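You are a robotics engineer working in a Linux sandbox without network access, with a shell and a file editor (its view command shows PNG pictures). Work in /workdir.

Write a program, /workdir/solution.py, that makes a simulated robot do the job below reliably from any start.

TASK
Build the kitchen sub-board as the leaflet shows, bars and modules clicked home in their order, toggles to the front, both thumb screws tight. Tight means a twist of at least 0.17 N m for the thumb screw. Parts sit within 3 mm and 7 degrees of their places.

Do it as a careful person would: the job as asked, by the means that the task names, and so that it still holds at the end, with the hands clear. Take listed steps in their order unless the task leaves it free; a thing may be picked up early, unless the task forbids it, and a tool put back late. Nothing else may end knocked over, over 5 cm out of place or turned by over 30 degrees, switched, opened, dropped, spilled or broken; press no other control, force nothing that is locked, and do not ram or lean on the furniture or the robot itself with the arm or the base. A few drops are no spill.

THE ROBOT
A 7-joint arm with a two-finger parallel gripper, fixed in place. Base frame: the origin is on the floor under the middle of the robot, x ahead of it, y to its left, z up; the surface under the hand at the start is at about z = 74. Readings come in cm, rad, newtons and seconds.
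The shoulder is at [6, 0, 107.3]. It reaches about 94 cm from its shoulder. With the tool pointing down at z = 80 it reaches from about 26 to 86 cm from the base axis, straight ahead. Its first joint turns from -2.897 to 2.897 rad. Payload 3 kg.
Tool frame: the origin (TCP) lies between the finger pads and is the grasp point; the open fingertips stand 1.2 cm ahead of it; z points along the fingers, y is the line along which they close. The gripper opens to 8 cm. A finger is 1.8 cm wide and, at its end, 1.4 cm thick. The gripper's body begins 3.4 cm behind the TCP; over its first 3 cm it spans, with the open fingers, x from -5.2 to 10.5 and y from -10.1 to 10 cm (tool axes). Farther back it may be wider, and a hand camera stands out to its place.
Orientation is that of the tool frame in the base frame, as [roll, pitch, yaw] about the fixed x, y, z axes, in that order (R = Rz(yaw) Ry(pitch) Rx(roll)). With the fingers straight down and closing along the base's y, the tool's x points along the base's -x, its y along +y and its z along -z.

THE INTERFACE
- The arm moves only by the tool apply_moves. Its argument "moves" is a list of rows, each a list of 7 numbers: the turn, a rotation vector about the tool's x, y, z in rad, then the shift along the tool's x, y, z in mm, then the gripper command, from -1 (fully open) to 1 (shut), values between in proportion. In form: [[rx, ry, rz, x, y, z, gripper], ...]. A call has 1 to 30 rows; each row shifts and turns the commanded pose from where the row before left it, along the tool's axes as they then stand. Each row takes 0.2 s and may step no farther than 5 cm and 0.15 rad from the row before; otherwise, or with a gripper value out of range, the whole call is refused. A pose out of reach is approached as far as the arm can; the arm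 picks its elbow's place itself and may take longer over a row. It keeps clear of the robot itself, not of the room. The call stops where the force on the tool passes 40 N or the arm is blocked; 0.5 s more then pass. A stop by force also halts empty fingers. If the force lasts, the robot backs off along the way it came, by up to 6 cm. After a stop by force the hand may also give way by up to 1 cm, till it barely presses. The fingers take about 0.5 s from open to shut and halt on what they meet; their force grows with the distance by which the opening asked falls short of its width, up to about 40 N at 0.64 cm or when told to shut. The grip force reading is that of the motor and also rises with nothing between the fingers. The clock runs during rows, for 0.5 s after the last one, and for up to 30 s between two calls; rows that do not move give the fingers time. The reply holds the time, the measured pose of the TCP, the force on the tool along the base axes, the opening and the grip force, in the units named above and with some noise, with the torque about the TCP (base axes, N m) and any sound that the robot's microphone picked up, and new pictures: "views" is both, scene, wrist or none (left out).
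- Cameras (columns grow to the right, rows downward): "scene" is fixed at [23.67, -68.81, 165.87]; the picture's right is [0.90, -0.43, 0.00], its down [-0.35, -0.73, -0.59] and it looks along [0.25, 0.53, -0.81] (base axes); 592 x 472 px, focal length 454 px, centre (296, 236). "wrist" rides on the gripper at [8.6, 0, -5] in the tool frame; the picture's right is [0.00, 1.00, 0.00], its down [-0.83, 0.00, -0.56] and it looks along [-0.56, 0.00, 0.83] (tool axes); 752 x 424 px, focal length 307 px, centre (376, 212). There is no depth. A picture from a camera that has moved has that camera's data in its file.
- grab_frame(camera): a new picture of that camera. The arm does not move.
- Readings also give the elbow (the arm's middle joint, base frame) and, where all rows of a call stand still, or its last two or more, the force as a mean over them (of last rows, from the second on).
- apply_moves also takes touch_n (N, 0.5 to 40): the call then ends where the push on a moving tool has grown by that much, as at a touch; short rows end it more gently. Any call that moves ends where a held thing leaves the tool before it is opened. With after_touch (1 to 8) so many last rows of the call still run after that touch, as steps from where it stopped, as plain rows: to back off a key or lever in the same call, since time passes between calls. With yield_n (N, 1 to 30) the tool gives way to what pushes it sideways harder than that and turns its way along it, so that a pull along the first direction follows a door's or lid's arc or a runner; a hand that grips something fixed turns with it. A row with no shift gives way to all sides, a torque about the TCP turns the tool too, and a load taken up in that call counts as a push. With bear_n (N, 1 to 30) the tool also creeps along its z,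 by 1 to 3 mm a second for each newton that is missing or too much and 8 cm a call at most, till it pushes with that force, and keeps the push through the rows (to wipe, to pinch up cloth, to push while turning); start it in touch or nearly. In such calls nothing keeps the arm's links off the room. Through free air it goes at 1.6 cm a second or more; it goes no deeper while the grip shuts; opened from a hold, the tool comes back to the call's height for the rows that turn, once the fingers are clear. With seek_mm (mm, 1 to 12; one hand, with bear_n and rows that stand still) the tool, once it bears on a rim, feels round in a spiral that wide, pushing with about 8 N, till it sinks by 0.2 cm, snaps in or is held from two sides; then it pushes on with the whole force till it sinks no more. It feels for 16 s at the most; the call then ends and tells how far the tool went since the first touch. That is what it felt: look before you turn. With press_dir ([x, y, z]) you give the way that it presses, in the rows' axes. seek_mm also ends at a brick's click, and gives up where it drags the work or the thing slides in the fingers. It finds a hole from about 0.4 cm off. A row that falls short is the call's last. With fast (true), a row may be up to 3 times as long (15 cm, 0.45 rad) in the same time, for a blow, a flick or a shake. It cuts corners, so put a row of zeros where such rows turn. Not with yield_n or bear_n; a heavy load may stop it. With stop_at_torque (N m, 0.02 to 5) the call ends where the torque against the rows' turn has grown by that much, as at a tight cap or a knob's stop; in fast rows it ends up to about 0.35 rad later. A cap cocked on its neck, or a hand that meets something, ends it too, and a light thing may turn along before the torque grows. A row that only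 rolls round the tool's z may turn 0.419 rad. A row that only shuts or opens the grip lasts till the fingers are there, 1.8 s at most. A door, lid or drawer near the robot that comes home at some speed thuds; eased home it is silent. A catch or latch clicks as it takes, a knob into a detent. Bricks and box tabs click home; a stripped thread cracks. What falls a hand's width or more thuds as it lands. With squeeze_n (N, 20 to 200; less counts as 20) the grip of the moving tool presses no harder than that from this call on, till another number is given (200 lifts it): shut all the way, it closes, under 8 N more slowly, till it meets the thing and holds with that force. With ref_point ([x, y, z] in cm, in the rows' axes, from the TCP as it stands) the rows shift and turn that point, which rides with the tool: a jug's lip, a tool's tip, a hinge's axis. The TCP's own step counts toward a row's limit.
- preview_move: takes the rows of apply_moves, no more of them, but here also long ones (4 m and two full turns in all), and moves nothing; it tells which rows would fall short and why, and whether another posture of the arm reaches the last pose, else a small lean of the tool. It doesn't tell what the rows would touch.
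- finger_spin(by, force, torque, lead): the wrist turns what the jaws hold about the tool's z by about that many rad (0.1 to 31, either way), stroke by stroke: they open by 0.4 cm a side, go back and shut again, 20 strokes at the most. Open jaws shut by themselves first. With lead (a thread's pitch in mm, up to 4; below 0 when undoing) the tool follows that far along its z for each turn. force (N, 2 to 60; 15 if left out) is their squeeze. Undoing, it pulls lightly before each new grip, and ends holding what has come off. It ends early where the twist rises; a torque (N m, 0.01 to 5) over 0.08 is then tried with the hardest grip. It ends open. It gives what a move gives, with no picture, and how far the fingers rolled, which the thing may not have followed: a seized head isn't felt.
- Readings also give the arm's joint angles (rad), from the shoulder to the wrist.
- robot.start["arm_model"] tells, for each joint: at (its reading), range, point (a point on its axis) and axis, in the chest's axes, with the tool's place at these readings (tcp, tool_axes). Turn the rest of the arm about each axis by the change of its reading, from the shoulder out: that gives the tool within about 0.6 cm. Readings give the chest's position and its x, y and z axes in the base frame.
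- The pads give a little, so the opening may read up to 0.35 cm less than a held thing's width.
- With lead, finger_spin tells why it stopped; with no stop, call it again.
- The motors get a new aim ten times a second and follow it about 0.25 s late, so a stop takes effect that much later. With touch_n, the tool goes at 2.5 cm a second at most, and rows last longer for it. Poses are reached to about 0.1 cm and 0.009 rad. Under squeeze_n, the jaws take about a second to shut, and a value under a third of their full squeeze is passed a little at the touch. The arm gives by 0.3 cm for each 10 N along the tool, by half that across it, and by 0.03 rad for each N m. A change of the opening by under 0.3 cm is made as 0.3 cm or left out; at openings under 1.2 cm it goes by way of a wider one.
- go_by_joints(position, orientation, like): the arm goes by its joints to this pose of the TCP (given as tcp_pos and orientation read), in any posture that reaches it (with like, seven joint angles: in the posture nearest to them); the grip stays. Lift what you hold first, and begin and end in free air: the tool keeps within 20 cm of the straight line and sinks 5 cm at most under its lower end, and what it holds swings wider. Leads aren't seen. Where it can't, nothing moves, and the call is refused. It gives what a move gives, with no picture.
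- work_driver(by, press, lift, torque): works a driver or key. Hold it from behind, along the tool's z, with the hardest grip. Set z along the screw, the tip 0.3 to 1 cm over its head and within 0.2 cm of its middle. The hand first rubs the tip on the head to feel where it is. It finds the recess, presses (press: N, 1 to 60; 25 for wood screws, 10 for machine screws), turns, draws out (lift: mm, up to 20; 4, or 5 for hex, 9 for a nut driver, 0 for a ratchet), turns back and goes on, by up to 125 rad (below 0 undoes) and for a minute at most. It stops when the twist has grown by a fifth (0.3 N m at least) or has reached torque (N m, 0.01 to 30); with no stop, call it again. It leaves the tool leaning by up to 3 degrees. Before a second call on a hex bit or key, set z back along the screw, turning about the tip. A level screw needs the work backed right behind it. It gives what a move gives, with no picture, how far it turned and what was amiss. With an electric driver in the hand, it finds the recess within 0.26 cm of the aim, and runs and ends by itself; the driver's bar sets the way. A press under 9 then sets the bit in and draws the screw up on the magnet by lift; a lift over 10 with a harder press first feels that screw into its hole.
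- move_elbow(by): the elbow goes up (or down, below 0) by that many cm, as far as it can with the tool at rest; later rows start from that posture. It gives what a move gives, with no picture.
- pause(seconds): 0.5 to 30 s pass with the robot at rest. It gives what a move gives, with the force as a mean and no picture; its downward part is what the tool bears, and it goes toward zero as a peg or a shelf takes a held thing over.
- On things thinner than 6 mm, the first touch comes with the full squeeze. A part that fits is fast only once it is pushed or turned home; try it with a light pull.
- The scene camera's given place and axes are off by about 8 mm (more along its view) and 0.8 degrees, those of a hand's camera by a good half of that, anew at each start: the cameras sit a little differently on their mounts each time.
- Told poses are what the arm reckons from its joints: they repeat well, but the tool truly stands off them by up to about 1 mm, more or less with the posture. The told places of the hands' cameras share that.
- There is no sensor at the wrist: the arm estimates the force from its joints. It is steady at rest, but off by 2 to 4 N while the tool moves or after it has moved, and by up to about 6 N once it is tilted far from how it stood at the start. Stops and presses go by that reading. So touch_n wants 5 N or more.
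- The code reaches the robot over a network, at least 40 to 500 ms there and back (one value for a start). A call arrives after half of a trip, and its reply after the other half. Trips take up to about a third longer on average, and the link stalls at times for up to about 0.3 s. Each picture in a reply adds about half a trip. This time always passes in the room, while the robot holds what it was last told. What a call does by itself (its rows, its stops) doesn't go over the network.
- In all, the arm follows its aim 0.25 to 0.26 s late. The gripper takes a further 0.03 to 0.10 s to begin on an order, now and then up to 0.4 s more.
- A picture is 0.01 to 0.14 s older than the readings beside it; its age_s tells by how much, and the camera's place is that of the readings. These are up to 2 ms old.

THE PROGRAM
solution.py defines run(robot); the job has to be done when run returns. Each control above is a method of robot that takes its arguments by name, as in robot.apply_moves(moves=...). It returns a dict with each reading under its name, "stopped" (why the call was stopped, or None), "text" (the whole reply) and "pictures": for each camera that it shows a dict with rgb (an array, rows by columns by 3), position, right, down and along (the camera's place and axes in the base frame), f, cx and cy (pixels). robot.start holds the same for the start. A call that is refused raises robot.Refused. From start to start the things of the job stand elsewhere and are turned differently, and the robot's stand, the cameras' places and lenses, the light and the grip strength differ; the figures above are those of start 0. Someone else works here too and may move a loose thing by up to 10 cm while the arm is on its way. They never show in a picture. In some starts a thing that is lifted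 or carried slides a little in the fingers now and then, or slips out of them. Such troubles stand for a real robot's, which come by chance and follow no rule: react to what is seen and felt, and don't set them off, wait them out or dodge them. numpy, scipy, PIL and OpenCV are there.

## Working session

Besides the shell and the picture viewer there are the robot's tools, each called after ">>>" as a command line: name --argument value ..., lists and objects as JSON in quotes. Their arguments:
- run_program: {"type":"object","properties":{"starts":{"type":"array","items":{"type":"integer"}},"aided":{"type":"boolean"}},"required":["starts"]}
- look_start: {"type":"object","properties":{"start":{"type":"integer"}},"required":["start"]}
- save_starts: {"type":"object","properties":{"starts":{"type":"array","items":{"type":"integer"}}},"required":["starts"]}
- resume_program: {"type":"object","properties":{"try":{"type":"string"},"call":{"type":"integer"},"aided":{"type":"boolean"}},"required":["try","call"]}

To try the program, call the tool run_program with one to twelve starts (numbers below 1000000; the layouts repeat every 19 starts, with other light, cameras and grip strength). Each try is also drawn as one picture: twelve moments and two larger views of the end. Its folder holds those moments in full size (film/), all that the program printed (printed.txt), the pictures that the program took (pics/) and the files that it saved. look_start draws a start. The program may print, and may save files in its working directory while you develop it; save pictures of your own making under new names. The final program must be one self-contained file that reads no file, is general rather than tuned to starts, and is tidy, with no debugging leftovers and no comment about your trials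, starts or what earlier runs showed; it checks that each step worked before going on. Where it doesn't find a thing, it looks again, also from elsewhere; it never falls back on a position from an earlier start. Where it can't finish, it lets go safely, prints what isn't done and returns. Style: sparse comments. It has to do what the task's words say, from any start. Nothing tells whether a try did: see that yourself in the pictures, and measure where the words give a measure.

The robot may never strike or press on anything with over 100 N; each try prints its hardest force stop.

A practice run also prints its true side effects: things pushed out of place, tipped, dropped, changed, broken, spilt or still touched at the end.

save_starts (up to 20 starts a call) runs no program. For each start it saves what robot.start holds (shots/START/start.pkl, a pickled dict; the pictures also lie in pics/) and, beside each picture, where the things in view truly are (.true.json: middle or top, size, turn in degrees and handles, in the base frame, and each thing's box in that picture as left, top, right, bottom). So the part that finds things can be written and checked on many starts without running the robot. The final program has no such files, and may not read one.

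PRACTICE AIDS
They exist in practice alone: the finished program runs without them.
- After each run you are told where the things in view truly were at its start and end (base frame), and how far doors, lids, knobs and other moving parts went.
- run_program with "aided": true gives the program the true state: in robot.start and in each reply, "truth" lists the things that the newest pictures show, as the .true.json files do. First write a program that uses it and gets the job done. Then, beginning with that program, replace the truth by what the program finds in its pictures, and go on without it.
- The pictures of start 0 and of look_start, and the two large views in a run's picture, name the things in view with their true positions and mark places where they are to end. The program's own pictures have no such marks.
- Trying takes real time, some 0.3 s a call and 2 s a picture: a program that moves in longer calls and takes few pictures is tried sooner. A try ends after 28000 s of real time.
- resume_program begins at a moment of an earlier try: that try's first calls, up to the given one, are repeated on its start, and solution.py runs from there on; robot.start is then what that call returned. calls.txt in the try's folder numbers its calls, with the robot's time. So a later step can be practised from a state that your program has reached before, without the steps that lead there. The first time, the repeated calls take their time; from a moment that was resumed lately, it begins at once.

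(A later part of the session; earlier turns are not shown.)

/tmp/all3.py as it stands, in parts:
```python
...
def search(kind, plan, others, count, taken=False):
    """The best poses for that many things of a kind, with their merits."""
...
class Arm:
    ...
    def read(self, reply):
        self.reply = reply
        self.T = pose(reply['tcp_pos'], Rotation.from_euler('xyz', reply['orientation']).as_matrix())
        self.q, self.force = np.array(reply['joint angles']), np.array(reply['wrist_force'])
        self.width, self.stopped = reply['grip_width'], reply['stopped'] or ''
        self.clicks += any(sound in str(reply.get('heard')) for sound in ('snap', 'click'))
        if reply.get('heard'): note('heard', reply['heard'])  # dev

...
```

```bash
cd /workdir/dev; cat g_job.py
```

```text
# ---------------------------------------------------------------- knowing the bench

# Where the camera looks in the case's frame (x, y), from which side and how steeply (degrees), and from how far.
HIGH_VIEWS = [(0, 3, 90, 75), (20, 0, 90, 75), (38, 0, 90, 75), (27, 0, 160, 60), (0, 5, 160, 55), (-24, 5, 160, 55),
              (-44, 5, 160, 62), (-42, 2, 90, 75), (-22, 2, 90, 75), (-38, 5, 30, 80), (-24, 5, 20, 58),
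              (0, 5, 20, 55), (27, 0, 20, 62), (-26, -5, -70, 65)]
AFIELD = [(0, 0), (-28, 0), (28, 0), (-48, 5), (-15, -18), (15, -18), (-15, 22), (15, 22), (-40, 22), (45, 10)]
CLOSE_VIEWS = [(0, -1, 90, 60, 22), (-3, -3, 170, 55, 24), (0, -3, 90, 85, 26), (3, -3, 10, 55, 24),
               (0, -2, 90, 42, 30)]
SURE = 0.42


class Bench:
    """The arm, what is known of the things around it, and the ways to get about and look."""

    def __init__(self, robot):
        self.arm = Arm(robot)
        self.things = []
        self.planner = Planner(self.arm.model, self.things)
        self.case = self.held = self.hold = None
        self.cruise = CRUISE
        self.hints = collections.defaultdict(list)

    def scene(self, *apart):
        return [thing.body for thing in self.things if thing not in apart]

    def loose(self, *kinds):
        return [thing for thing in self.things if thing.kind in (kinds or LOOSE) and not thing.fitted]

    def missing(self, kind):
        return kind.count - sum(thing.kind is kind for thing in self.things)

    def move_case(self, change):
        for thing in self.things:
            if thing.fitted:
                thing.T = squared(change @ thing.T)

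    # ------------------------------------------------------------ getting about

    def load(self):
        """The hand and what it holds."""
        bodies = [(finger_shape(max(self.arm.width, self.arm.asked)), np.eye(4))] + PALM
        return Blocks(bodies + ([(self.held.shape, self.hold)] if self.held else []))

    def raised(self, T, height=0.0):
        return shifted(T, Z * max(0.0, max(height, self.cruise) - self.load().heights(T).min()))

    def route(self, stops, height):
        """Poses that lead by the joints from over here to over the last stop; None if that way is not free."""
        model = self.arm.model
        here, stops = self.raised(self.arm.aim, height), [self.raised(T, height) for T in stops]
        q, ease = model.postures(stops)
        if ease.min() < 0.03:
            return None
        q = joint_path(np.vstack([model.solve([here], [self.arm.q])[0], q]))
        path = [here] + [self.raised(T, height) for T in model.forward(q)[0][:-1]] + stops[-1:]
        room = self.load().gaps(path, self.planner.obstacles(self.held), 4).min(1)
        forearm = self.planner.forearm_room(q)
        free = room.min() > np.clip(0.6 * room[[0, -1]].min(), 0.1, 1.9) and forearm.min() > min(1, forearm[0] - 0.5)
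        return path if free else None

    def way(self, goal):
        middle = between(self.arm.aim, goal, 0.5)
        inward = unit((self.arm.model.shoulder - middle[:3, 3]) * (1, 1, 0))
        routes = (self.route([shifted(middle, via * inward)] * (via > 0) + [goal], height)
                  for height, via in itertools.product((CRUISE, 14, 18, 23, 29), (0, 8, 16)))
        return next((path for path in routes if path), None)

    def cross(self, goal):
        """Goes up, across and down to a pose; False if the arm falls short."""
        arm, path = self.arm, self.way(goal)
        if not path:
            raise Trouble('there is no free way')
        for leg in (path[:1], path[1:], [goal]):
            if any(np.abs(T - arm.aim).max() > 0.01 for T in leg) and not arm.follow(leg) and arm.stopped:
                raise Trouble('the arm was stopped on its way')
            arm.lift_elbow(8 if self.held else 3)
            if not arm.at(leg[-1], 8, 0.6):
                note('  far short', *arm.error(leg[-1]), arm.q)  # dev
                return False
        if not arm.at(goal, 0.3, 0.025):
            note('  short', *arm.error(goal), arm.q, arm.model.postures(goal)[1], 'out of reach' in arm.reply['text'])  # dev
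            arm.lift_elbow(1)
            arm.aim = arm.T
            arm.follow([goal], touch_n=15)
        return arm.at(goal, 1.5, 0.1)

    def unwind(self):
        """Swings the arm up from the shoulder, and there rolls a flipped wrist back by way of a wide bend."""
        arm, model = self.arm, self.arm.model
        here = np.clip(arm.q, model.limits[:, 0] + 0.1, model.limits[:, 1] - 0.1)
        for swing in (0.35, 0.5, 0.7):
            up = here - swing * np.eye(7)[1]
            q = joint_path([here, up, [*up[:5], 0.9, up[6]], [*up[:4], 0, 0.9, up[6]]])
            path = model.forward(q)[0]
            room = self.load().gaps(path, self.planner.obstacles(self.held), 6).min(1)
            if room[:5].min() > 0.5 and room[5:].min() > 5 and self.load().heights(path[5:]).min() > CRUISE:
                arm.follow(list(path))
                break
        note('  unwound', swing, arm.T[:3, 3], arm.q)  # dev

    def travel(self, goal):
        for attempt in range(3):
            if attempt == 2 or (attempt == 1 and abs(self.arm.q[4]) > 2.2):
                self.unwind()
            if self.cross(goal):
                return
        raise Trouble('the arm fell short')

    # ------------------------------------------------------------ looking round

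    def within_reach(self, T):
        for _ in range(12):
            if self.arm.model.postures(T)[1][0] > 0.12:
                return T
            outward = (T[:3, 3] - self.arm.model.shoulder) * (1, 1, 0)
            T = shifted(T, unit(outward) * (2 if np.linalg.norm(outward) < 50 else -2))
        return None

    def glance(self, point, azimuth, elevation, distance, height=CRUISE + 1):
        """A picture of a point from that side, from farther off if need be, in a list; empty if there is no room."""
        for extra in (0, 6, 14):
            T = self.within_reach(self.raised(aim_camera(point, distance + extra, azimuth, elevation), height))
            if T is not None and self.load().gaps(T, self.planner.obstacles(), 3).min() > 2.9 and self.way(T):
                self.travel(T)
                return [self.arm.look()]
        return []

    def tour(self, stations, skew=0):
        views = []
        for x, y, side, steep, *distance in stations:
            side, steep = heading(self.case.T[:, 0]) + np.radians(side + 15 * skew), np.radians(steep)
            if distance:
                views += self.glance(carry(self.case.T, (x, y, 2)), side, steep, distance[0])
            else:
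                views += self.glance(carry(self.case.T, (x, y, 0)), side, steep, 38 / np.sin(steep), 30.3)
        return views

    def circle(self, point):
        """Pictures of a spot from all round."""
        outward, views = heading(point - self.arm.model.shoulder), []
        for side, steep in ((-125, 62), (-65, 56), (0, 62), (0, 84), (65, 56), (125, 62)):
            views += self.glance(point, outward + np.radians(side), np.radians(steep), 28)
        return views

    def find_case(self, skew):
        """Finds the case roughly: at first in the scene picture, else from high above the table."""
        arm = self.arm
        arm.follow([self.raised(arm.aim, 32)])
        views = [] if skew else [View(arm.robot.start['pictures']['scene'], np.eye(4))]
        for azimuth in np.array([0, 0.7, 1.4, 0.35, -0.7, -1.4, -0.35]) * skew if skew else ():
            arm.follow([self.raised(aim_camera(rot(Z * azimuth) @ (62, 0, TABLE), 48, azimuth, 1.1), 32)])
            views.append(arm.look())
        guesses = Plan(views, pose((35, 10, TABLE)), (70, 85), 0.4).guesses(CASE, np.eye(4), 1)
        if not guesses:
            raise Trouble('the case is not in sight')
        T = guesses[0][1]
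        self.case = Thing(CASE, refine(CASE.shape, T, views_of(views, T[:3, 3], 1), reaches=(5, 3, 2))[0])
        self.case.fitted = True
        self.things.append(self.case)

    def survey(self, skew):
        """Finds the case, the leaflet and the parts, and the hand camera's true place on the way."""
        arm = self.arm
        self.find_case(skew)
        case, high = self.case, self.tour(HIGH_VIEWS, skew)
        far = views_of(high, case.T[:3, 3], 5)
        guesses = Plan(far, case.T, (22, 18), 0.3).guesses(CASE, np.eye(4), 1)
        case.T = calibrate(guesses[0][1] if guesses else case.T, far, arm.mount, (10, 7, 4, 2))[0]
        leaflet, support = find_leaflet(case.T, high)
        if support < 0.4:
            raise Trouble('the leaflet is not in sight')
        self.things.append(Thing(LEAFLET, leaflet))
        close = self.tour(CLOSE_VIEWS, skew)
        case.T = calibrate(case.T, far + close, arm.mount, (5, 3, 1.5))[0]
        align_pads(high, arm.mount)
        case.T, support = calibrate(case.T, far + close, arm.mount, (3, 1.5), 1e-4)
        note('case', support, case.T[:3, 3], arm.mount[:3, 3], len(high), len(close))  # dev
        if support < 0.45:
            raise Trouble('the case could not be measured')
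        for view in high + close:
            view.hide_fingers(0.15)
        plan = self.whole_plan(high + close)
        self.planner.spots = plan.spots()
        self.look_for(plan)
        self.find_block(plan.views)
        note('found', len(self.things), np.array([t.merit for t in self.things]))  # dev

    def whole_plan(self, views):
        return Plan(views, self.case.T @ pose((-5, 3, 0)), (70, 36), 0.2)

    def look_for(self, plan):
        """Looks for the missing parts on the table."""
        off = ~ndimage.binary_dilation(plan.table(), iterations=8)
        for kind in filter(self.missing, LOOSE):
            for merit, T in search(kind, plan, self.scene(), self.missing(kind), off):
                self.add(kind, T, merit, plan.views)

    def find_block(self, views):
        screws = [t for t in self.loose(SCREW) if len(views_of(views, t.middle, 3)) == 3]
        T, merit = block_under([t.T for t in screws if t.shape.lowest(t.T) > TABLE + 0.4], views, self.scene())
        for screw in screws:
            if T is None or merit < 0.3:
                merit, T = search_anyhow(BLOCK, views_of(views, screw.middle, 6), self.scene(), screw.middle, 16)
        if T is not None and merit >= 0.3:
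            self.add(BLOCK, T, merit, views)

    def add(self, kind, T, merit, views):
        if kind.alike is not None:
            T = facing(kind, T, views, self.scene())[0]
        self.things.append(Thing(kind, T, merit))
        if len(views) < 10 or kind is BLOCK: note('add', kind.name, merit, self.things[-1].middle, T[2, :3])  # dev

    def forget(self, thing):
        """Drops a thing from what is known, and keeps its pose as a hint for the next search."""
        self.things.remove(thing)
        self.hints[thing.kind].append(thing.T)
        thing.fitted = False

    def review(self, views, point=None):
        """Checks the loose things around a point (or all) against the pictures, and looks for the missing ones there.
        Gives the finds that are too doubtful to be taken for true."""
        for thing in self.loose(*LOOSE, BLOCK):
            close = point is None or np.linalg.norm(thing.middle - point) < 16 + thing.shape.radius / 2
            if close and len(views_of(views, thing.middle, 3)) == 3:
                merit, T = appraise(thing.kind, thing.T, views, self.scene(thing))
                if merit > max(0.27, 0.7 * thing.merit):
                    thing.T = T
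                else:
                    note('doubt', thing.kind.name, merit, thing.merit)  # dev
                    self.forget(thing)
        known = list(self.things)
        plan = self.whole_plan(views) if point is None else Plan(views, pose((*point[:2], TABLE)), (26, 26), 0.2)
        self.look_for(plan)
        doubtful = [thing for thing in self.loose() if thing not in known and thing.merit < 0.55]
        self.things[:] = [thing for thing in self.things if thing not in doubtful]
        for kind in LOOSE if point is not None else ():
            for _ in range(self.missing(kind)):
                starts = self.hints[kind][-3:] + [thing.T for thing in doubtful if thing.kind is kind]
                merit, T = search_anyhow(kind, views, self.scene(), point, starts=starts)
                if merit > SURE:
                    self.add(kind, T, merit, views)
                elif merit > 0.28:
                    doubtful.append(Thing(kind, T, merit))
        if self.missing(BLOCK):
            self.find_block(views)
        return doubtful

    def take_stock(self, point):
        """Finds out how things lie around a point, and looks farther afield while any are missing."""
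        def remoteness(spot):
            return np.linalg.norm(spot - point)

        spots = [np.array([*point[:2], TABLE + 2]), None]
        spots += sorted((carry(self.case.T, (x, y, 2)) for x, y in AFIELD), key=remoteness)
        # What is unaccounted for may stand on top of other things.
        self.cruise, doubtful, followed = CRUISE + 7.5, [], []
        while spots:
            spot = spots.pop(0)
            views = self.tour(HIGH_VIEWS) if spot is None else self.circle(spot)
            stock_dump(self, views, point if spot is None else spot)  # dev
            doubtful += self.review(views, spot) if len(views) > 2 else []
            if not any(map(self.missing, LOOSE)):
                break
            followed += [spot] * (spot is not None)
            leads = [thing for thing in doubtful if self.missing(thing.kind) and thing.merit > 0.36
                     and all(np.linalg.norm(thing.middle - other) > 9 for other in followed)]
            spots[:0] = [max(leads, key=lambda thing: thing.merit).middle] if leads else []
        for thing in sorted(doubtful, key=lambda thing: -thing.merit):
            tried = sum(near(thing.kind, thing.T, T, 1.5, 0.5) for T in self.hints[thing.kind])
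            if self.missing(thing.kind) and tried < 2 and not overlaps(*thing.body, [t.body for t in self.loose()]):
                note('add doubtful', thing.kind.name, thing.merit, thing.middle)  # dev
                self.things.append(thing)
        self.cruise = CRUISE

    def inspect(self):
        """Checks from several sides that all fitted parts are still in their places."""
        views = self.tour(CLOSE_VIEWS)
        stock_dump(self, views, self.case.middle)  # dev
        for thing in [t for t in self.things if t.fitted and t is not self.case]:
            others = self.scene(thing)
            merit, T = appraise(thing.kind, thing.T, views, others, SNUG)
            note('  inspect', thing.kind.name, merit, 10 * (inv(thing.T) @ T)[:3, 3])  # dev
            if merit < FITS[thing.kind].merit or not near(thing.kind, T, thing.T, 0.28, 0.1):
                better, T = search_anyhow(thing.kind, views, others, thing.middle, 12, [thing.T])
                if merit < 0.06 or (better > merit + 0.15 and not near(thing.kind, T, thing.T, 0.28, 0.1)):
                    self.forget(thing)
                    self.take_stock(thing.middle)
                    return False
        return True
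```

```bash
cd /workdir/dev; cat e_arm.py; cat i_main.py
```

```text
# ---------------------------------------------------------------- room for the hand

class Blocks:
    """Oriented boxes, each with the thing it belongs to."""

    def __init__(self, bodies, owners=None):
        parts = [(carry(T, (s.lo + s.hi)[:s.solids] / 2), np.tile(T[:3, :3], (s.solids, 1, 1)),
                  (s.hi - s.lo)[:s.solids] / 2) for s, T in bodies]
        self.centre, self.axes, self.half = (np.concatenate(k) for k in zip(*parts))
        self.owners = [o for (s, _), o in zip(bodies, owners or bodies) for _ in range(s.solids)]

    def placed(self, poses):
        poses = np.asarray(poses).reshape(-1, 4, 4)
        axes = poses[:, None, :3, :3] @ self.axes
        centre = self.centre @ poses[:, :3, :3].transpose(0, 2, 1) + poses[:, None, :3, 3]
        return centre, axes, (np.abs(axes) @ self.half[..., None])[..., 0]

    def heights(self, poses):
        centre, _, extent = self.placed(poses)
        return (centre - extent)[..., 2] - TABLE

    def gaps(self, poses, other, horizon=2.0):
        """For each pose of these boxes, the gap to each of the other boxes (at most `horizon`)."""
        centre, axes, extent = self.placed(poses)
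        other_extent = other.placed(np.eye(4))[2][0]
        out = np.full((len(centre), len(other.centre)), horizon, float)
        near = np.flatnonzero(((other.centre + other_extent > (centre - extent).min((0, 1)) - horizon)
                               & (other.centre - other_extent < (centre + extent).max((0, 1)) + horizon)).all(1))
        close = np.ones(centre.shape[:2] + near.shape, bool)
        for a in range(3):
            close &= (np.abs(centre[..., a, None] - other.centre[near, a])
                      < extent[..., a, None] + other_extent[near, a] + horizon)
        k, i, j = np.nonzero(close)
        j = near[j]
        R = axes[k, i].transpose(0, 2, 1) @ other.axes[j]
        t = np.einsum('nab,na->nb', axes[k, i], other.centre[j] - centre[k, i])
        a, b, spread = self.half[i], other.half[j], np.abs(R)
        ours = np.abs(t) - a - np.einsum('nab,nb->na', spread, b)
        theirs = np.abs(np.einsum('nab,na->nb', R, t)) - b - np.einsum('nab,na->nb', spread, a)
        gap = np.maximum(ours, theirs).max(1, initial=-99)
        for m, n in itertools.product(range(3), repeat=2):
            m1, m2, n1, n2 = (m + 1) % 3, (m + 2) % 3, (n + 1) % 3, (n + 2) % 3
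            length = np.hypot(R[:, m1, n], R[:, m2, n])
            apart = (np.abs(t[:, m2] * R[:, m1, n] - t[:, m1] * R[:, m2, n]) - a[:, m1] * spread[:, m2, n]
                     - a[:, m2] * spread[:, m1, n] - b[:, n1] * spread[:, m, n2] - b[:, n2] * spread[:, m, n1])
            gap = np.maximum(gap, np.where(length > 0.05, apart / np.maximum(length, 0.05), -99))
        np.minimum.at(out, (k, j), gap)
        return out

    def distances(self, points):
        local = np.einsum('jab,nja->njb', self.axes, points[:, None] - self.centre)
        return np.linalg.norm(np.maximum(np.abs(local) - self.half, 0), axis=2)


def finger_shape(opening, closed=None):
    """The fingers at that opening, or all the room they sweep as they shut to `closed`."""
    outer, inner = opening / 2, (opening if closed is None else closed) / 2
    return Shape(both(lambda s: [(-0.9, 0.9, inner * s, (outer + 1.42) * s, -0.75, 1.2, OTHER),
                                 (-1.0, 1.0, inner * s, (outer + 2.0) * s, -1.8, -0.75, OTHER),
                                 (-1.05, 1.05, inner * s, (outer + 2.65) * s, -3.5, -1.8, OTHER)]))


CAMERA = squared(pose((8.6, 0, -5), np.array([[0, -0.8272, -0.5619], [1, 0, 0], [0, -0.5619, 0.8272]])))
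PALM = [(Shape([(-2.3, 2.3, -10.2, 10.1, -5.2, -3.4, OTHER), (-3.2, 3.2, -10.4, 10.2, -13, -5.2, OTHER),
                (-5.2, 0, -1.7, 1.7, -8.3, -4.3, OTHER), (2.5, 8, -0.7, 0.7, -10.2, -6.3, OTHER),
                (-4.6, 4.6, -9, 9, -16, -11, OTHER), (-5.2, 5.2, -5.2, 5.2, -28, -16, OTHER)]), np.eye(4)),
        (Shape([(-1.6, 1.6, -1.4, 1.4, -1.4, 1.4, OTHER)]), pose((8.75, 0, -6.3), CAMERA[:3, :3]))]


def hand_blocks(opening, closed=None):
    return Blocks([(finger_shape(opening, closed), np.eye(4))] + PALM)


# ---------------------------------------------------------------- the arm

class Kinematics:
    def __init__(self, start):
        model = start['arm_model']
        chest = pose(start['chest position'], np.array(start['chest axes'], float).T)
        self.zero, self.limits = np.array(model['at']), np.array(model['range'])
        self.points = carry(chest, model['point'])
        self.axes = np.array([unit(chest[:3, :3] @ axis) for axis in model['axis']])
        self.tool = squared(chest @ pose(model['tcp'], np.array(model['tool_axes']).T))
        self.shoulder = self.points[0]

    def forward(self, q):
        """Tool poses, and a point and the axis of each joint, for rows of joint angles."""
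        R, p = np.tile(np.eye(3), (len(q), 1, 1)), np.zeros((len(q), 3))
        points, axes = [], []
        for angle, point, axis in zip((q - self.zero).T, self.points, self.axes):
            points.append(R @ point + p), axes.append(R @ axis)
            R = R @ rot(angle[:, None] * axis)
            p = points[-1] - R @ point
        T = np.tile(np.eye(4), (len(q), 1, 1))
        T[:, :3, :3], T[:, :3, 3] = R, p
        return T @ self.tool, np.stack(points, 1), np.stack(axes, 1)

    def solve(self, goals, seeds, rounds=40):
        """Joint angles for the goals, and how easily each is reached (below 0: not at all)."""
        goals, q = np.asarray(goals), np.array(seeds, float)
        freedom = np.array([1, 1, 0.3, 1, 1, 1, 1])
        for k in range(rounds + 1):
            T, points, axes = self.forward(q)
            error = np.c_[(goals - T)[:, :3, 3] / 40, rotvec(goals[:, :3, :3] @ T[:, :3, :3].transpose(0, 2, 1))]
            size = np.linalg.norm(error, axis=1)
            if k == rounds or size.max() < 2e-4:
                break
            J = np.concatenate([np.cross(axes, T[:, None, :3, 3] - points) / 40, axes], 2) * freedom[:, None]
            square = J.transpose(0, 2, 1) @ J + (2e-4 + 0.05 * size ** 2)[:, None, None] * np.eye(6)
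            step = freedom * (J @ np.linalg.solve(square, error[..., None]))[..., 0]
            q += step / np.maximum(1, np.abs(step).max(1) / 0.4)[:, None]
            q = np.clip(q, self.limits[:, 0], self.limits[:, 1])
            q[:, 3] = np.maximum(q[:, 3], 0.5)
        ease = np.minimum(q - self.limits[:, 0], self.limits[:, 1] - q)
        ease[:, 3] = np.minimum(ease[:, 3], q[:, 3] - 0.5)
        return q, np.where(size < 2e-3, ease.min(1), -1.0)

    def postures(self, goals):
        """The same, from the arm's usual elbow-up posture."""
        goals = np.asarray(goals).reshape(-1, 4, 4)
        wrist = goals[:, :3, 3] - 21 * goals[:, :3, 2] - self.shoulder
        azimuth = np.arctan2(wrist[:, 1], wrist[:, 0])
        axis = np.cross(goals[:, :3, 2], -Z)
        lean = np.arccos(np.clip(-goals[:, 2, 2], -1, 1))
        level = rot(axis / (np.linalg.norm(axis, axis=1)[:, None] + 1e-9) * lean[:, None]) @ goals[:, :3, :3]
        seeds = np.tile([0, 0.3, 0, 1.9, 0, 0.95, 0], (len(goals), 1))
        centre = self.limits[6].mean()
        seeds[:, 0] = azimuth
        seeds[:, 6] = centre + wrap(azimuth - np.arctan2(-level[:, 1, 0], -level[:, 0, 0]) - centre)
        return self.solve(goals, seeds)

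    def limbs(self, q):
        """Points along the forearm."""
        points = self.forward(q)[1]
        return np.stack([points[:, 3] + (points[:, 4] - points[:, 3]) * k for k in (0, 0.4, 0.7, 1)], 1)


def joint_path(stops):
    stops = np.array(stops)
    return np.vstack([np.linspace(a, b, int(np.abs(b - a).max() / 0.08) + 2)[1:] for a, b in zip(stops, stops[1:])])


def between(A, B, share):
    return pose(A[:3, 3] + share * (B - A)[:3, 3], A[:3, :3] @ rot(share * rotvec(A[:3, :3].T @ B[:3, :3])))


def line(A, B, step=4.5, turn=0.14):
    n = max(1, int(np.ceil(max(np.linalg.norm((B - A)[:3, 3]) / step, angle_between(A, B) / turn))))
    return [between(A, B, (k + 1) / n) for k in range(n)]


GIVE = 0.02


class Arm:
    """The robot's controls in terms of poses. `aim` is the commanded pose, `T` the measured one.
    While it holds something, the opening stays over `least`."""

    def __init__(self, robot):
        self.robot = robot
        self.model = Kinematics(robot.start)
        self.mount = np.eye(4)
        self.asked, self.least, self.clicks = 8.0, 0.0, 0
        self.read(robot.start)
        self.aim = self.T

    def read(self, reply):
        self.reply = reply
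        self.T = pose(reply['tcp_pos'], Rotation.from_euler('xyz', reply['orientation']).as_matrix())
        self.q, self.force = np.array(reply['joint angles']), np.array(reply['wrist_force'])
        self.width, self.stopped = reply['grip_width'], reply['stopped'] or ''
        self.clicks += any(sound in str(reply.get('heard')) for sound in ('snap', 'click'))
        if reply.get('heard'): note('heard', reply['heard'])  # dev

    def send(self, poses, **options):
        rows, last = [], self.aim
        for T in poses:
            step = inv(last) @ T
            rows.append([float(v) for v in (*rotvec(step[:3, :3]), *(10 * step[:3, 3]), 1 - self.asked / 4)])
            last = T
        first = self.aim
        self.read(self.robot.apply_moves(moves=rows, **options))
        text = self.reply['text']
        if "on the row's line" in text:
            way = (between(a, b, share) for a, b in zip([first] + poses, poses) for share in np.linspace(0, 1, 9))
            self.aim = min(way, key=lambda T: np.linalg.norm((T - self.T)[:3, 3]) + 5 * angle_between(T, self.T))
        elif self.stopped or 'out of reach' in text:
            self.aim = self.T
        elif 'bear_n' in options:
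            self.aim = shifted(last, Z * ((self.T - last)[2, 3] - GIVE * options['bear_n']))
        else:
            self.aim = last
        if self.least and (self.width < self.least or 'left the tool' in text):
            self.least = 0.0
            raise Trouble('it slipped out of the fingers')
        return not self.stopped and 'out of reach' not in text

    def follow(self, poses, step=4.5, turn=0.14, **options):
        """Moves through the poses; False if something stopped it."""
        rows = []
        for T in poses:
            rows += line(rows[-1] if rows else self.aim, T, step, turn)
        return all(self.send(rows[k:k + 30], **options) for k in range(0, len(rows), 30))

    def error(self, T):
        """Shift and turn from the measured pose to `T`."""
        return (T - self.T)[:3, 3], rotvec(T[:3, :3] @ self.T[:3, :3].T)

    def at(self, T, distance, angle):
        return np.linalg.norm(self.error(T)[0]) < distance and angle_between(T, self.T) < angle

    def nudge(self, by, **options):
        return self.follow([shifted(self.aim, by)], **options)

    def settle(self, T, within=0.035):
        """Corrects the aim until the measured pose is `T`."""
        for _ in range(5):
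            shift, turn = self.error(T)
            if max(np.linalg.norm(shift[:2]), abs(shift[2]) / 3, 5 * np.linalg.norm(turn)) < within:
                break
            gain = 0.6 if np.linalg.norm(shift) < 0.15 else 0.9 if np.linalg.norm(shift) < 0.6 else 1
            aim = pose(self.aim[:3, 3] + gain * shift, rot(gain * turn) @ self.aim[:3, :3])
            if not self.follow([aim, aim], step=0.3, turn=0.03, touch_n=15):
                break

    def bear(self, force, rows=8, **options):
        """Pushes straight down."""
        self.send([self.aim] * rows, bear_n=force, press_dir=[float(v) for v in -self.aim[2, :3]], **options)

    def jaws(self, opening, **options):
        self.asked = float(np.clip(opening, 0, 8))
        self.send([self.aim] * 2, **options)

    def lift_elbow(self, slack):
        """Brings the elbow back up if it has sunk by more than `slack` from its usual place."""
        usual = self.model.forward(self.model.postures(self.T)[0])[1][0, 3, 2]
        if self.reply['elbow'][2] > usual - slack:
            return
        before = self.q.copy(), self.reply['elbow'], self.reply['time_s']  # dev
        self.read(self.robot.move_elbow(by=15))
        note('  elbow', before[0], self.q, before[1], self.reply['elbow'], usual)  # dev

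    def spin(self, **options):
        self.least = 0.0
        self.read(self.robot.finger_spin(**options))
        self.aim, self.asked = self.T, self.width
        return self.reply.get('fingers rolled', 0.0)

    def look(self):
        self.send([self.aim] * 2, views='wrist')
        view = View(self.reply['pictures']['wrist'], self.mount, self.T)
        view.opening = self.width
        view.hide_fingers(0.15 if self.mount[:3, 3].any() else 0.7)
        return view


def aim_camera(target, distance, azimuth, elevation, raised=0.12):
    """The tool pose whose camera looks at the target, which then shows a little above the picture's middle."""
    along = np.array([np.cos(azimuth) * np.cos(elevation), np.sin(azimuth) * np.cos(elevation), -np.sin(elevation)])
    right = np.array([-np.sin(azimuth), np.cos(azimuth), 0])
    axes = np.array([right, np.cross(along, right), along]).T
    return pose(target + distance * (raised * axes[:, 1] - along), axes) @ inv(CAMERA)


def run(robot):
    job = Job(robot)
    try:
        job.prepare()
        job.build()
    except job.mishaps as trouble:
        print('Stopped: %s.' % trouble)
    job.retire()
    left = [step.kind.name for step in job.steps if not step.done]
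    print('Not done: %s.' % ', '.join(left) if left else 'The sub-board is built.')
```

```bash
cd /workdir; grep -v "anyhow" runs/044_start87/log.txt | cut -c1-190 | awk '$1<683' | head -70; grep -h "slipped" runs/044*/log.txt; grep -B8 "slipped" runs/044_start86/log.txt | cut -c1-160; grep -B6 "TROUBLE" runs/044_start84/log.txt | cut -c1-160
```

```text
41 pads [ 0.37  0.33 -0.15] [-0.03  0.18 -0.11  0.02  0.07 -0.04  0.33 -0.19]
41 case 0.75 [44.93 44.91 74.03] [0.03 0.52 0.04] 14 5
41 add screw block 0.58 [ 6.54 57.28 75.  ] [ 0. -0.  1.]
41 found 23 [0.   0.   0.6  0.6  0.6  0.6  0.6  0.6  0.6  0.6  0.6  0.6  0.45 0.47 0.6  0.6  0.58 0.54 0.51 0.44 0.6  0.6  0.58]
41 == grommet final [0.   0.   1.66] 0.98 [0.04] [25.16 37.62 75.25] t=95
43   relook 0.73/0.51 [ 0.07  0.29 -0.  ] 1.05
47   second 0.66 [ 0.    0.21 -0.05] 0.28
47   edge [ 0.   -0.98 -0.68 -0.58]
48   width 0.97 23.40 off [-0.19  0.34 -0.86] [0.17 0.1  0.33]
52   in hand 0.42 0.42 [-0.61 -0.14 -0.08] [-0.02  1.27 -0.01]
55   in hand 0.56 0.56 [-0.76 -0.16 -0.01] [-0.01  0.83 -0.03]
55   case 0.67 [-0.23 -0.05 -0.09]
56   over [ 0.06  0.17 28.76] F [-0.49 -1.62  2.7 ] 
57   touch [-0.27  0.15  0.06] F [-1.41 -3.96  7.  ] 
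58   press [-0.34  0.26 -0.04] F [-1.06 -7.98 16.61] 
62   short [-0.1   0.02  0.35] [ 0. -0.  0.] [ 1.23  0.29 -0.25  2.32  0.14  0.54 -1.48] [0.71] False
67   tip 15 [ 0.11 -0.46  0.62] [-4.5 -3.8 13.3]
70   after 0.70 [-0.38  0.03 -0.36] home True
70 == grommet final [0.   0.   1.66] 0.98 [0.04] [59.18  7.12 75.26] t=182
73   relook 0.70/0.58 [-0.3  -0.07 -0.  ] 0.58
77   second 0.67 [ 0.19  0.11 -0.4 ] 0.07
77   edge [ 0.   -0.71 -0.66 -0.51]
78   width 0.97 24.50 off [-0.08 -0.23  0.26] [0.04 0.3  0.24]
82   in hand 0.44 0.44 [-0.8  -0.01 -0.23] [-0.01  0.18  0.01]
85   in hand 0.49 0.49 [-0.83 -0.08 -0.17] [-0.02  0.21  0.01]
85   case 0.71 [-0.08  0.12 -0.33]
89   over [-0.03  0.24 28.67] F [-1.42 -2.12 -0.3 ] 
90   touch [ 0.25  0.23 21.17] F [-1.63 -1.77  1.5 ] 9: the force on the tool changed by as much a
91   seek [ 0.78 -0.56 20.87] F [-3.25 -1.41  2.9 ] 2: it sank and bears again, or is held from t
93   in hand 0.35 0.35 [-0.73 -0.1  -0.27] [-0.   -0.11 -0.01]
93   case 0.69 [0.11 0.02 0.  ]
97   over [ 0.29  0.01 28.86] F [-1.35 -1.62  1.3 ] 
98   touch [ 0.39 -0.09 21.06] F [-1.63 -2.05  1.3 ] 9: the force on the tool changed by as much a
99   seek [-0.85 -0.2   0.07] F [-0.57 -1.98 -0.4 ] 2: it sank and bears again, or is held from t
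100   press [-0.85  0.38 -0.03] F [-0.71 -7.34 14.61] 
104   short [-0.03 -0.01  0.32] [-0. -0. -0.] [ 1.03  0.27 -0.26  2.36  0.14  0.52 -1.7 ] [0.68] False
108   tip 15 [0.21 0.64 1.04] [-4.6 -2.8 14.3]
111   after 0.72 [-0.73  0.01 -0.42] home True
111 == grommet final [0.   0.   1.66] 0.98 [0.04] [68.53 11.07 75.26] t=264
114   elbow [ 0.93  0.76 -0.83  1.84  0.72  0.87  0.68] [ 0.45  0.56 -0.28  1.88  0.22  0.73  0.98] [26.37, 16.9, 126.41] [28.2, 8.0, 129.82] 130.13
115   relook 0.70/0.54 [ 0.07 -0.21 -0.  ] 0.86
118   second 0.63 [ 0.09 -0.15 -0.05] 0.07
118   edge [ 0.   -0.44 -0.17 -0.35]
119   width 0.97 24.10 off [-0.27  0.31  0.84] [-0.13  0.24 -0.02]
123   in hand 0.52 0.52 [-0.42 -0.05 -0.01] [-0.   -0.32 -0.  ]
126   in hand 0.54 0.54 [-0.5  -0.04  0.13] [-0.01 -0.06  0.  ]
126   case 0.63 [-0.03 -0.17  0.45]
131   over [ 0.36  0.29 28.53] F [ 0.92 -1.34  0.7 ] 
132   touch [0.25 0.3  0.13] F [-1.2  -4.31  7.7 ] 
133   press [0.15 0.43 0.13] F [-0.57 -8.33 15.71] 
137   short [ 0.01 -0.09  0.33] [0.   0.   0.01] [ 1.03  0.67 -0.11  1.67  0.09  0.81  1.67] [0.36] False
141   tip 15 [0.16 0.59 0.38] [-6.8 -4.7 15.8]
144   after 0.72 [ 0.43 -0.07 -0.28] home True
144 == grommet aside [1.17 0.   0.17] 0.98 [35.01] [37.64 25.49 75.25] t=330
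146   short [-0.19  0.09  0.4 ] [-0.   -0.   -0.01] [-0.07  0.12  0.54  2.59  0.84  0.77 -2.46] [0.45] False
148   relook 0.58/0.44 [ 0.4   0.16 -0.  ] 1.53
151   second 0.57 [-0.66  0.95  0.09] 0.43
151   edge [ 0.   -0.1   0.24 -0.13]
153   width 0.95 22.80 off [-0.18 -0.12 -0.13] [-0.3  -0.12 -0.06]
157   in hand 0.38 0.38 [-0.23  0.02 -0.03] [ 0.01 -0.25 -0.01]
164   down [-0.15  0.46  0.18] [-3.5 -1.5  1.3] True [63.61 11.35 75.43] [1. 0. 0.]
166 == grommet aside [-1.17  0.    2.3 ] 0.98 [55.] [63.61 10.12 75.43] t=380
169   relook 0.52/0.44 [-0.26  0.19  0.  ] 0.06
173   second 0.59 [ 0.06 -0.19 -0.16] 0.13
173   edge [ 0.   -1.06  0.28 -0.92]
175   width 0.95 24.60 off [ 0.29  0.24 -0.44] [ 0.29  0.11 -0.02]
179 heard thud
179 TROUBLE it slipped out of the fingers [71.7   7.02 87.11] t=410
180 heard thud, thud
308   short [-0.26  0.13  0.11] [0. 0. 0.] [ 1.21  0.49  0.07  1.68 -0.15  0.92 -2.1 ] [1.17] False
585 TROUBLE it slipped out of the fingers [25.7  59.84 90.55] t=1159
179 TROUBLE it slipped out of the fingers [71.7   7.02 87.11] t=410
562   second 0.72 [ 0.59 -0.22  0.77] 0.28
564   width 4.46 24.40 off [ 0.19 -0.04 -0.32] [-0.1  -0.21 -0.33]
568   in hand 0.68 0.68 [-0.39 -0.04  0.21] [-0.04 -2.14  0.03]
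573   down [ 0.22 -0.37  1.67] [-0.7 -1.1  0.5] True [10.88 65.94 74.  ] [0. 0. 1.]
575 == blank module final [0.51 0.   5.78] 4.48 [0.] [10.88 65.94 77.3 ] t=1137
578   relook 0.71/0.60 [ 7.51 -0.56  0.  ] 0.07
581   second 0.68 [-0.7   0.2   0.86] 0.04
582   width 4.46 23.90 off [-0.16 -0.36 -0.52] [-0.21 -0.   -0.2 ]
585 TROUBLE it slipped out of the fingers [25.7  59.84 90.55] t=1159
699   spin 2.46 [ 0.35 -0.57 -3.05] the twist at the wrist rose to the torque asked for
700   check 0.02 the twist at the wrist rose to the torque asked for
702   after 0.70 [-0.17 -0.39  0.7 ] home True
702 == thumb screw final [0.24 0.   2.8 ] 2.44 [0.] [ 5.66 57.2  75.31] t=1548
704   relook 0.50/0.60 [-0.01 -0.16 -0.  ] 0.00
708   second 0.05 [ 0.03 -0.01 -0.04] 0.00
708 TROUBLE the thumb screw is not between the fingers [ 5.44 57.16 76.87] t=1560
```

View /workdir/runs/044_start87/film.png

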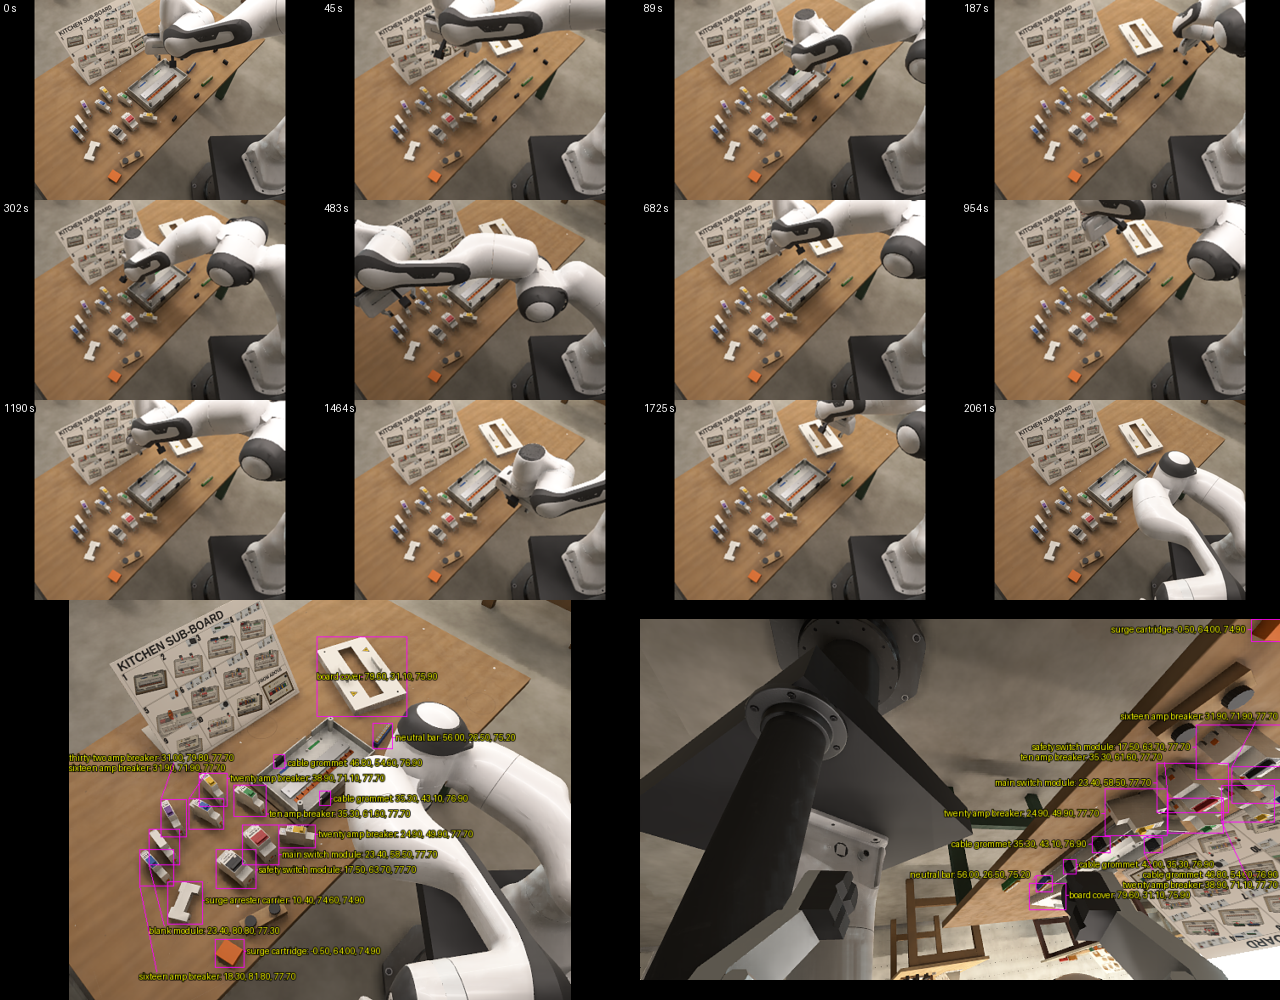

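```bash
cd /workdir; cat > dev/sl2.py <<'E'
import re,glob,numpy as np
for f in sorted(glob.glob('/workdir/runs/0[2-9]*/log.txt')):
    L=open(f).read().splitlines()
    last=None
    for i,l in enumerate(L):
        if ' == ' in l: last=l
        if 'slipped' in l and 'TROUBLE' in l and last:
            m=re.search(r'== (.*?) (final|aside|rough) \[(.*?)\] (\S+) \[(.*?)\] \[(.*?)\]',last)
            if not m: continue
            name=m.group(1); p=np.array(re.search(r'\[(.*?)\]',l).group(1).split(),float)
            src=np.array(m.group(6).split(),float)
            found=None
            for k in L[i+1:]:
                mm=re.search(r'== '+name+r' (final|aside|rough) \[.*?\] \S+ \[.*?\] \[(.*?)\]',k)
                ma=re.search(r'add (doubtful )?'+name+r' \S+ \[(.*?)\]',k)
                if ma: found=np.array(ma.group(2).split(),float);break
                if mm: found=np.array(mm.group(2).split(),float);break
            heard=[k.split('heard')[1] for k in L[max(0,i-1):i+2] if 'heard' in k]
            d=None if found is None else (found-p)[:2].round(1)
            print(f.split('/')[3][:3],f.split('start')[1].split('/')[0].rjust(3),name[:9].ljust(9),m.group(2),'tilt %3.0f'%float(m.group(5)),'h %4.1f'%(p[2]-74),'gone %4.1f'%np.linalg.norm((p-src)[:2]),'d',None if d is None else round(float(np.linalg.norm(d)),1),heard)
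E
python dev/sl2.py | sort -k3,3 -s
```

```text
028  47 10 A brea final tilt   0 h 16.6 gone  0.6 d 0.5 []
025  31 16 A brea aside tilt  30 h 17.1 gone 23.0 d 2.2 [' thud']
025  31 16 A brea aside tilt  30 h 15.3 gone  2.4 d 3.8 []
026  35 16 A brea final tilt   0 h 16.5 gone  0.5 d 6.0 []
028  47 16 A brea final tilt   0 h 16.5 gone  0.5 d 4.5 [' thud']
028  48 16 A brea final tilt   0 h 16.6 gone  0.5 d 5.9 []
029  55 16 A brea final tilt   0 h 17.3 gone 32.4 d 6.1 [' thud']
031  66 16 A brea aside tilt  30 h 17.1 gone  2.3 d 6.0 [' thud']
031  66 16 A brea final tilt   0 h 16.7 gone 11.0 d 7.7 []
031  67 16 A brea final tilt   0 h 16.5 gone 37.5 d 2.5 []
032  69 16 A brea final tilt   0 h 16.9 gone 22.4 d 2.6 []
032  83 16 A brea final tilt   0 h  7.9 gone  0.5 d 0.4 []
025  31 20 A brea final tilt   0 h  7.8 gone  0.5 d 0.5 []
025  31 20 A brea final tilt   0 h 16.8 gone  0.7 d 3.3 []
025  31 20 A brea aside tilt   0 h 12.3 gone 17.2 d 5.9 [' thud']
025  32 20 A brea aside tilt  45 h 16.9 gone  1.2 d 4.5 [' thud']
026  35 20 A brea final tilt   0 h 16.7 gone  1.3 d 0.8 [' thud']
027  44 20 A brea final tilt   0 h  7.8 gone  0.5 d 0.4 []
029  58 20 A brea final tilt   0 h  7.8 gone  0.5 d 0.4 []
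029  58 20 A brea final tilt   0 h 17.5 gone  0.2 d 3.0 []
031  67 20 A brea aside tilt  30 h 14.4 gone  2.4 d 1.8 [' thud']
032  75 20 A brea final tilt   0 h 16.5 gone  0.5 d 2.3 []
026  35 32 A brea final tilt   0 h 19.9 gone 16.2 d 13.7 [' thud']
028  48 32 A brea final tilt   0 h  7.8 gone  0.6 d 0.4 []
028  48 32 A brea final tilt   0 h 20.6 gone  0.2 d 0.4 []
028  50 32 A brea final tilt   0 h 19.7 gone  0.4 d 3.9 [' thud']
029  56 32 A brea final tilt   0 h 19.6 gone  0.5 d 3.9 []
027  42 blank mod final tilt   0 h 16.5 gone 17.0 d 4.6 [' thud']
029  55 blank mod final tilt   0 h 17.0 gone 18.6 d 1.1 [' thud']
029  58 blank mod final tilt   0 h 16.6 gone  0.4 d 4.1 []
031  67 blank mod aside tilt  30 h 12.4 gone  2.7 d 5.1 []
032  69 blank mod aside tilt  15 h 15.6 gone 10.7 d 8.4 [' thud']
044  86 blank mod final tilt   0 h 16.5 gone 16.0 d 3.7 []
025  31 cover     final tilt   0 h 22.4 gone  6.0 d 5.6 [' thud']
028  48 cover     final tilt   0 h 18.0 gone  5.5 d 3.0 []
030  63 cover     final tilt   0 h 18.3 gone  4.9 d 5.0 [' thud']
025  31 earth bar aside tilt  30 h  9.0 gone  1.1 d 3.1 []
026  35 earth bar aside tilt  60 h 13.2 gone  8.9 d 2.5 [' thud']
028  50 earth bar final tilt   0 h 14.2 gone 14.5 d 4.8 []
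031  66 earth bar aside tilt  45 h 14.7 gone  3.5 d 11.7 []
032  69 earth bar final tilt   0 h 13.8 gone  2.6 d 6.6 []
032  72 earth bar final tilt   0 h 12.7 gone 24.7 d 21.2 []
033  74 earth bar aside tilt  13 h  9.3 gone 34.3 d 0.4 []
033  74 earth bar aside tilt  60 h 13.3 gone  8.4 d 5.8 []
042  73 earth bar rough tilt   0 h 12.4 gone 31.0 d 6.4 [' thud']
025  31 grommet   final tilt   0 h 12.2 gone 17.3 d 5.2 [' thud']
025  31 grommet   aside tilt   3 h 12.5 gone  5.2 d 1.7 []
025  32 grommet   aside tilt   2 h  9.8 gone 32.2 d 1.1 []
025  32 grommet   final tilt   0 h 12.1 gone 22.5 d 10.3 [' thud']
026  36 grommet   final tilt   0 h 12.1 gone 12.3 d 10.7 []
026  36 grommet   aside tilt  35 h 15.5 gone  9.2 d 12.2 []
026  46 grommet   final tilt   0 h 12.5 gone  9.2 d 2.0 []
027  42 grommet   final tilt   0 h 12.6 gone 26.9 d 9.8 [' thud']
029  54 grommet   final tilt   0 h 14.1 gone  3.1 d 19.0 [' thud']
029  58 grommet   final tilt   0 h 12.7 gone 12.3 d 4.9 []
032  83 grommet   final tilt   0 h 12.3 gone 42.4 d 3.5 []
033  72 grommet   final tilt   0 h 12.8 gone  3.6 d 6.8 [' thud']
033  72 grommet   final tilt   0 h 11.8 gone 19.5 d 4.5 [' thud']
033  74 grommet   final tilt   0 h 12.6 gone 19.2 d 7.7 [' thud']
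033  76 grommet   final tilt   0 h 12.5 gone 11.5 d 18.5 [' thud']
042   9 grommet   final tilt   0 h 12.9 gone  1.4 d 3.7 [' thud']
042   9 grommet   aside tilt  30 h 13.5 gone 62.6 d 4.7 []
043  73 grommet   aside tilt  30 h 14.0 gone  8.0 d 21.6 [' thud']
043   9 grommet   aside tilt  55 h 13.0 gone  4.6 d 63.8 [' thud, thud']
044  87 grommet   aside tilt  55 h 13.1 gone  8.7 d 60.4 [' thud', ' thud, thud']
025  31 main swit final tilt   0 h 16.7 gone 17.3 d 17.0 []
026  46 neutral b final tilt   0 h  5.2 gone  2.7 d 2.7 []
027  42 neutral b aside tilt  30 h  3.8 gone  0.1 d 1.2 []
029  55 neutral b aside tilt  30 h 15.2 gone  1.1 d 11.3 [' thud']
029  58 neutral b final tilt   0 h 13.9 gone 11.1 d 4.0 [' thud']
030  61 neutral b final tilt   0 h 14.1 gone  2.7 d 5.8 []
033  72 neutral b rough tilt   0 h  6.9 gone  0.5 d 0.5 []
033  74 neutral b rough tilt   0 h 13.0 gone 26.2 d 0.5 [' thud']
033  76 neutral b final tilt   0 h  5.2 gone  2.7 d 2.7 []
042  73 neutral b final tilt   0 h 12.6 gone 21.1 d 9.9 []
043  14 neutral b final tilt   0 h  5.8 gone 14.9 d 6.0 []
026  35 surge car aside tilt   0 h  3.0 gone 34.7 d 0.6 []
027  42 surge car aside tilt  15 h 13.2 gone 50.9 d 4.8 [' thud']
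027  43 surge car aside tilt  30 h 15.2 gone  0.7 d 5.9 [' thud']
028  47 surge car aside tilt  30 h 12.8 gone  3.4 d 2.2 [' thud']
028  47 surge car aside tilt  30 h 15.4 gone  5.2 d 14.4 []
028  47 surge car final tilt   0 h 13.6 gone 30.6 d 12.5 [' thud']
028  47 surge car aside tilt   0 h 12.3 gone  6.4 d 3.1 [' thud']
028  48 surge car aside tilt  30 h 14.0 gone  9.2 d 1.9 [' thud']
028  50 surge car final tilt   0 h  4.9 gone  0.4 d 0.4 []
029  54 surge car final tilt   0 h 15.3 gone  3.2 d 5.7 []
029  54 surge car aside tilt  45 h 12.8 gone  4.1 d 3.9 []
029  54 surge car aside tilt  30 h 12.6 gone  1.1 d 5.9 []
029  56 surge car aside tilt  30 h  3.8 gone  4.0 d 3.9 []
030  63 surge car aside tilt  15 h 12.6 gone  7.2 d 4.0 [' thud']
032  69 surge car aside tilt  45 h 17.0 gone  5.9 d 6.7 [' thud']
032  69 surge car final tilt   0 h 15.2 gone  5.9 d 9.7 []
032  69 surge car aside tilt  45 h  7.6 gone  8.2 d 3.3 []
032  75 surge car aside tilt  45 h 18.8 gone  2.4 d 7.0 [' thud']
032  75 surge car aside tilt  30 h 14.6 gone  5.3 d 9.2 []
032  75 surge car final tilt   0 h 15.4 gone 13.7 d 6.4 []
025  31 thumb scr rough tilt  34 h  4.7 gone  1.3 d 0.8 []
```

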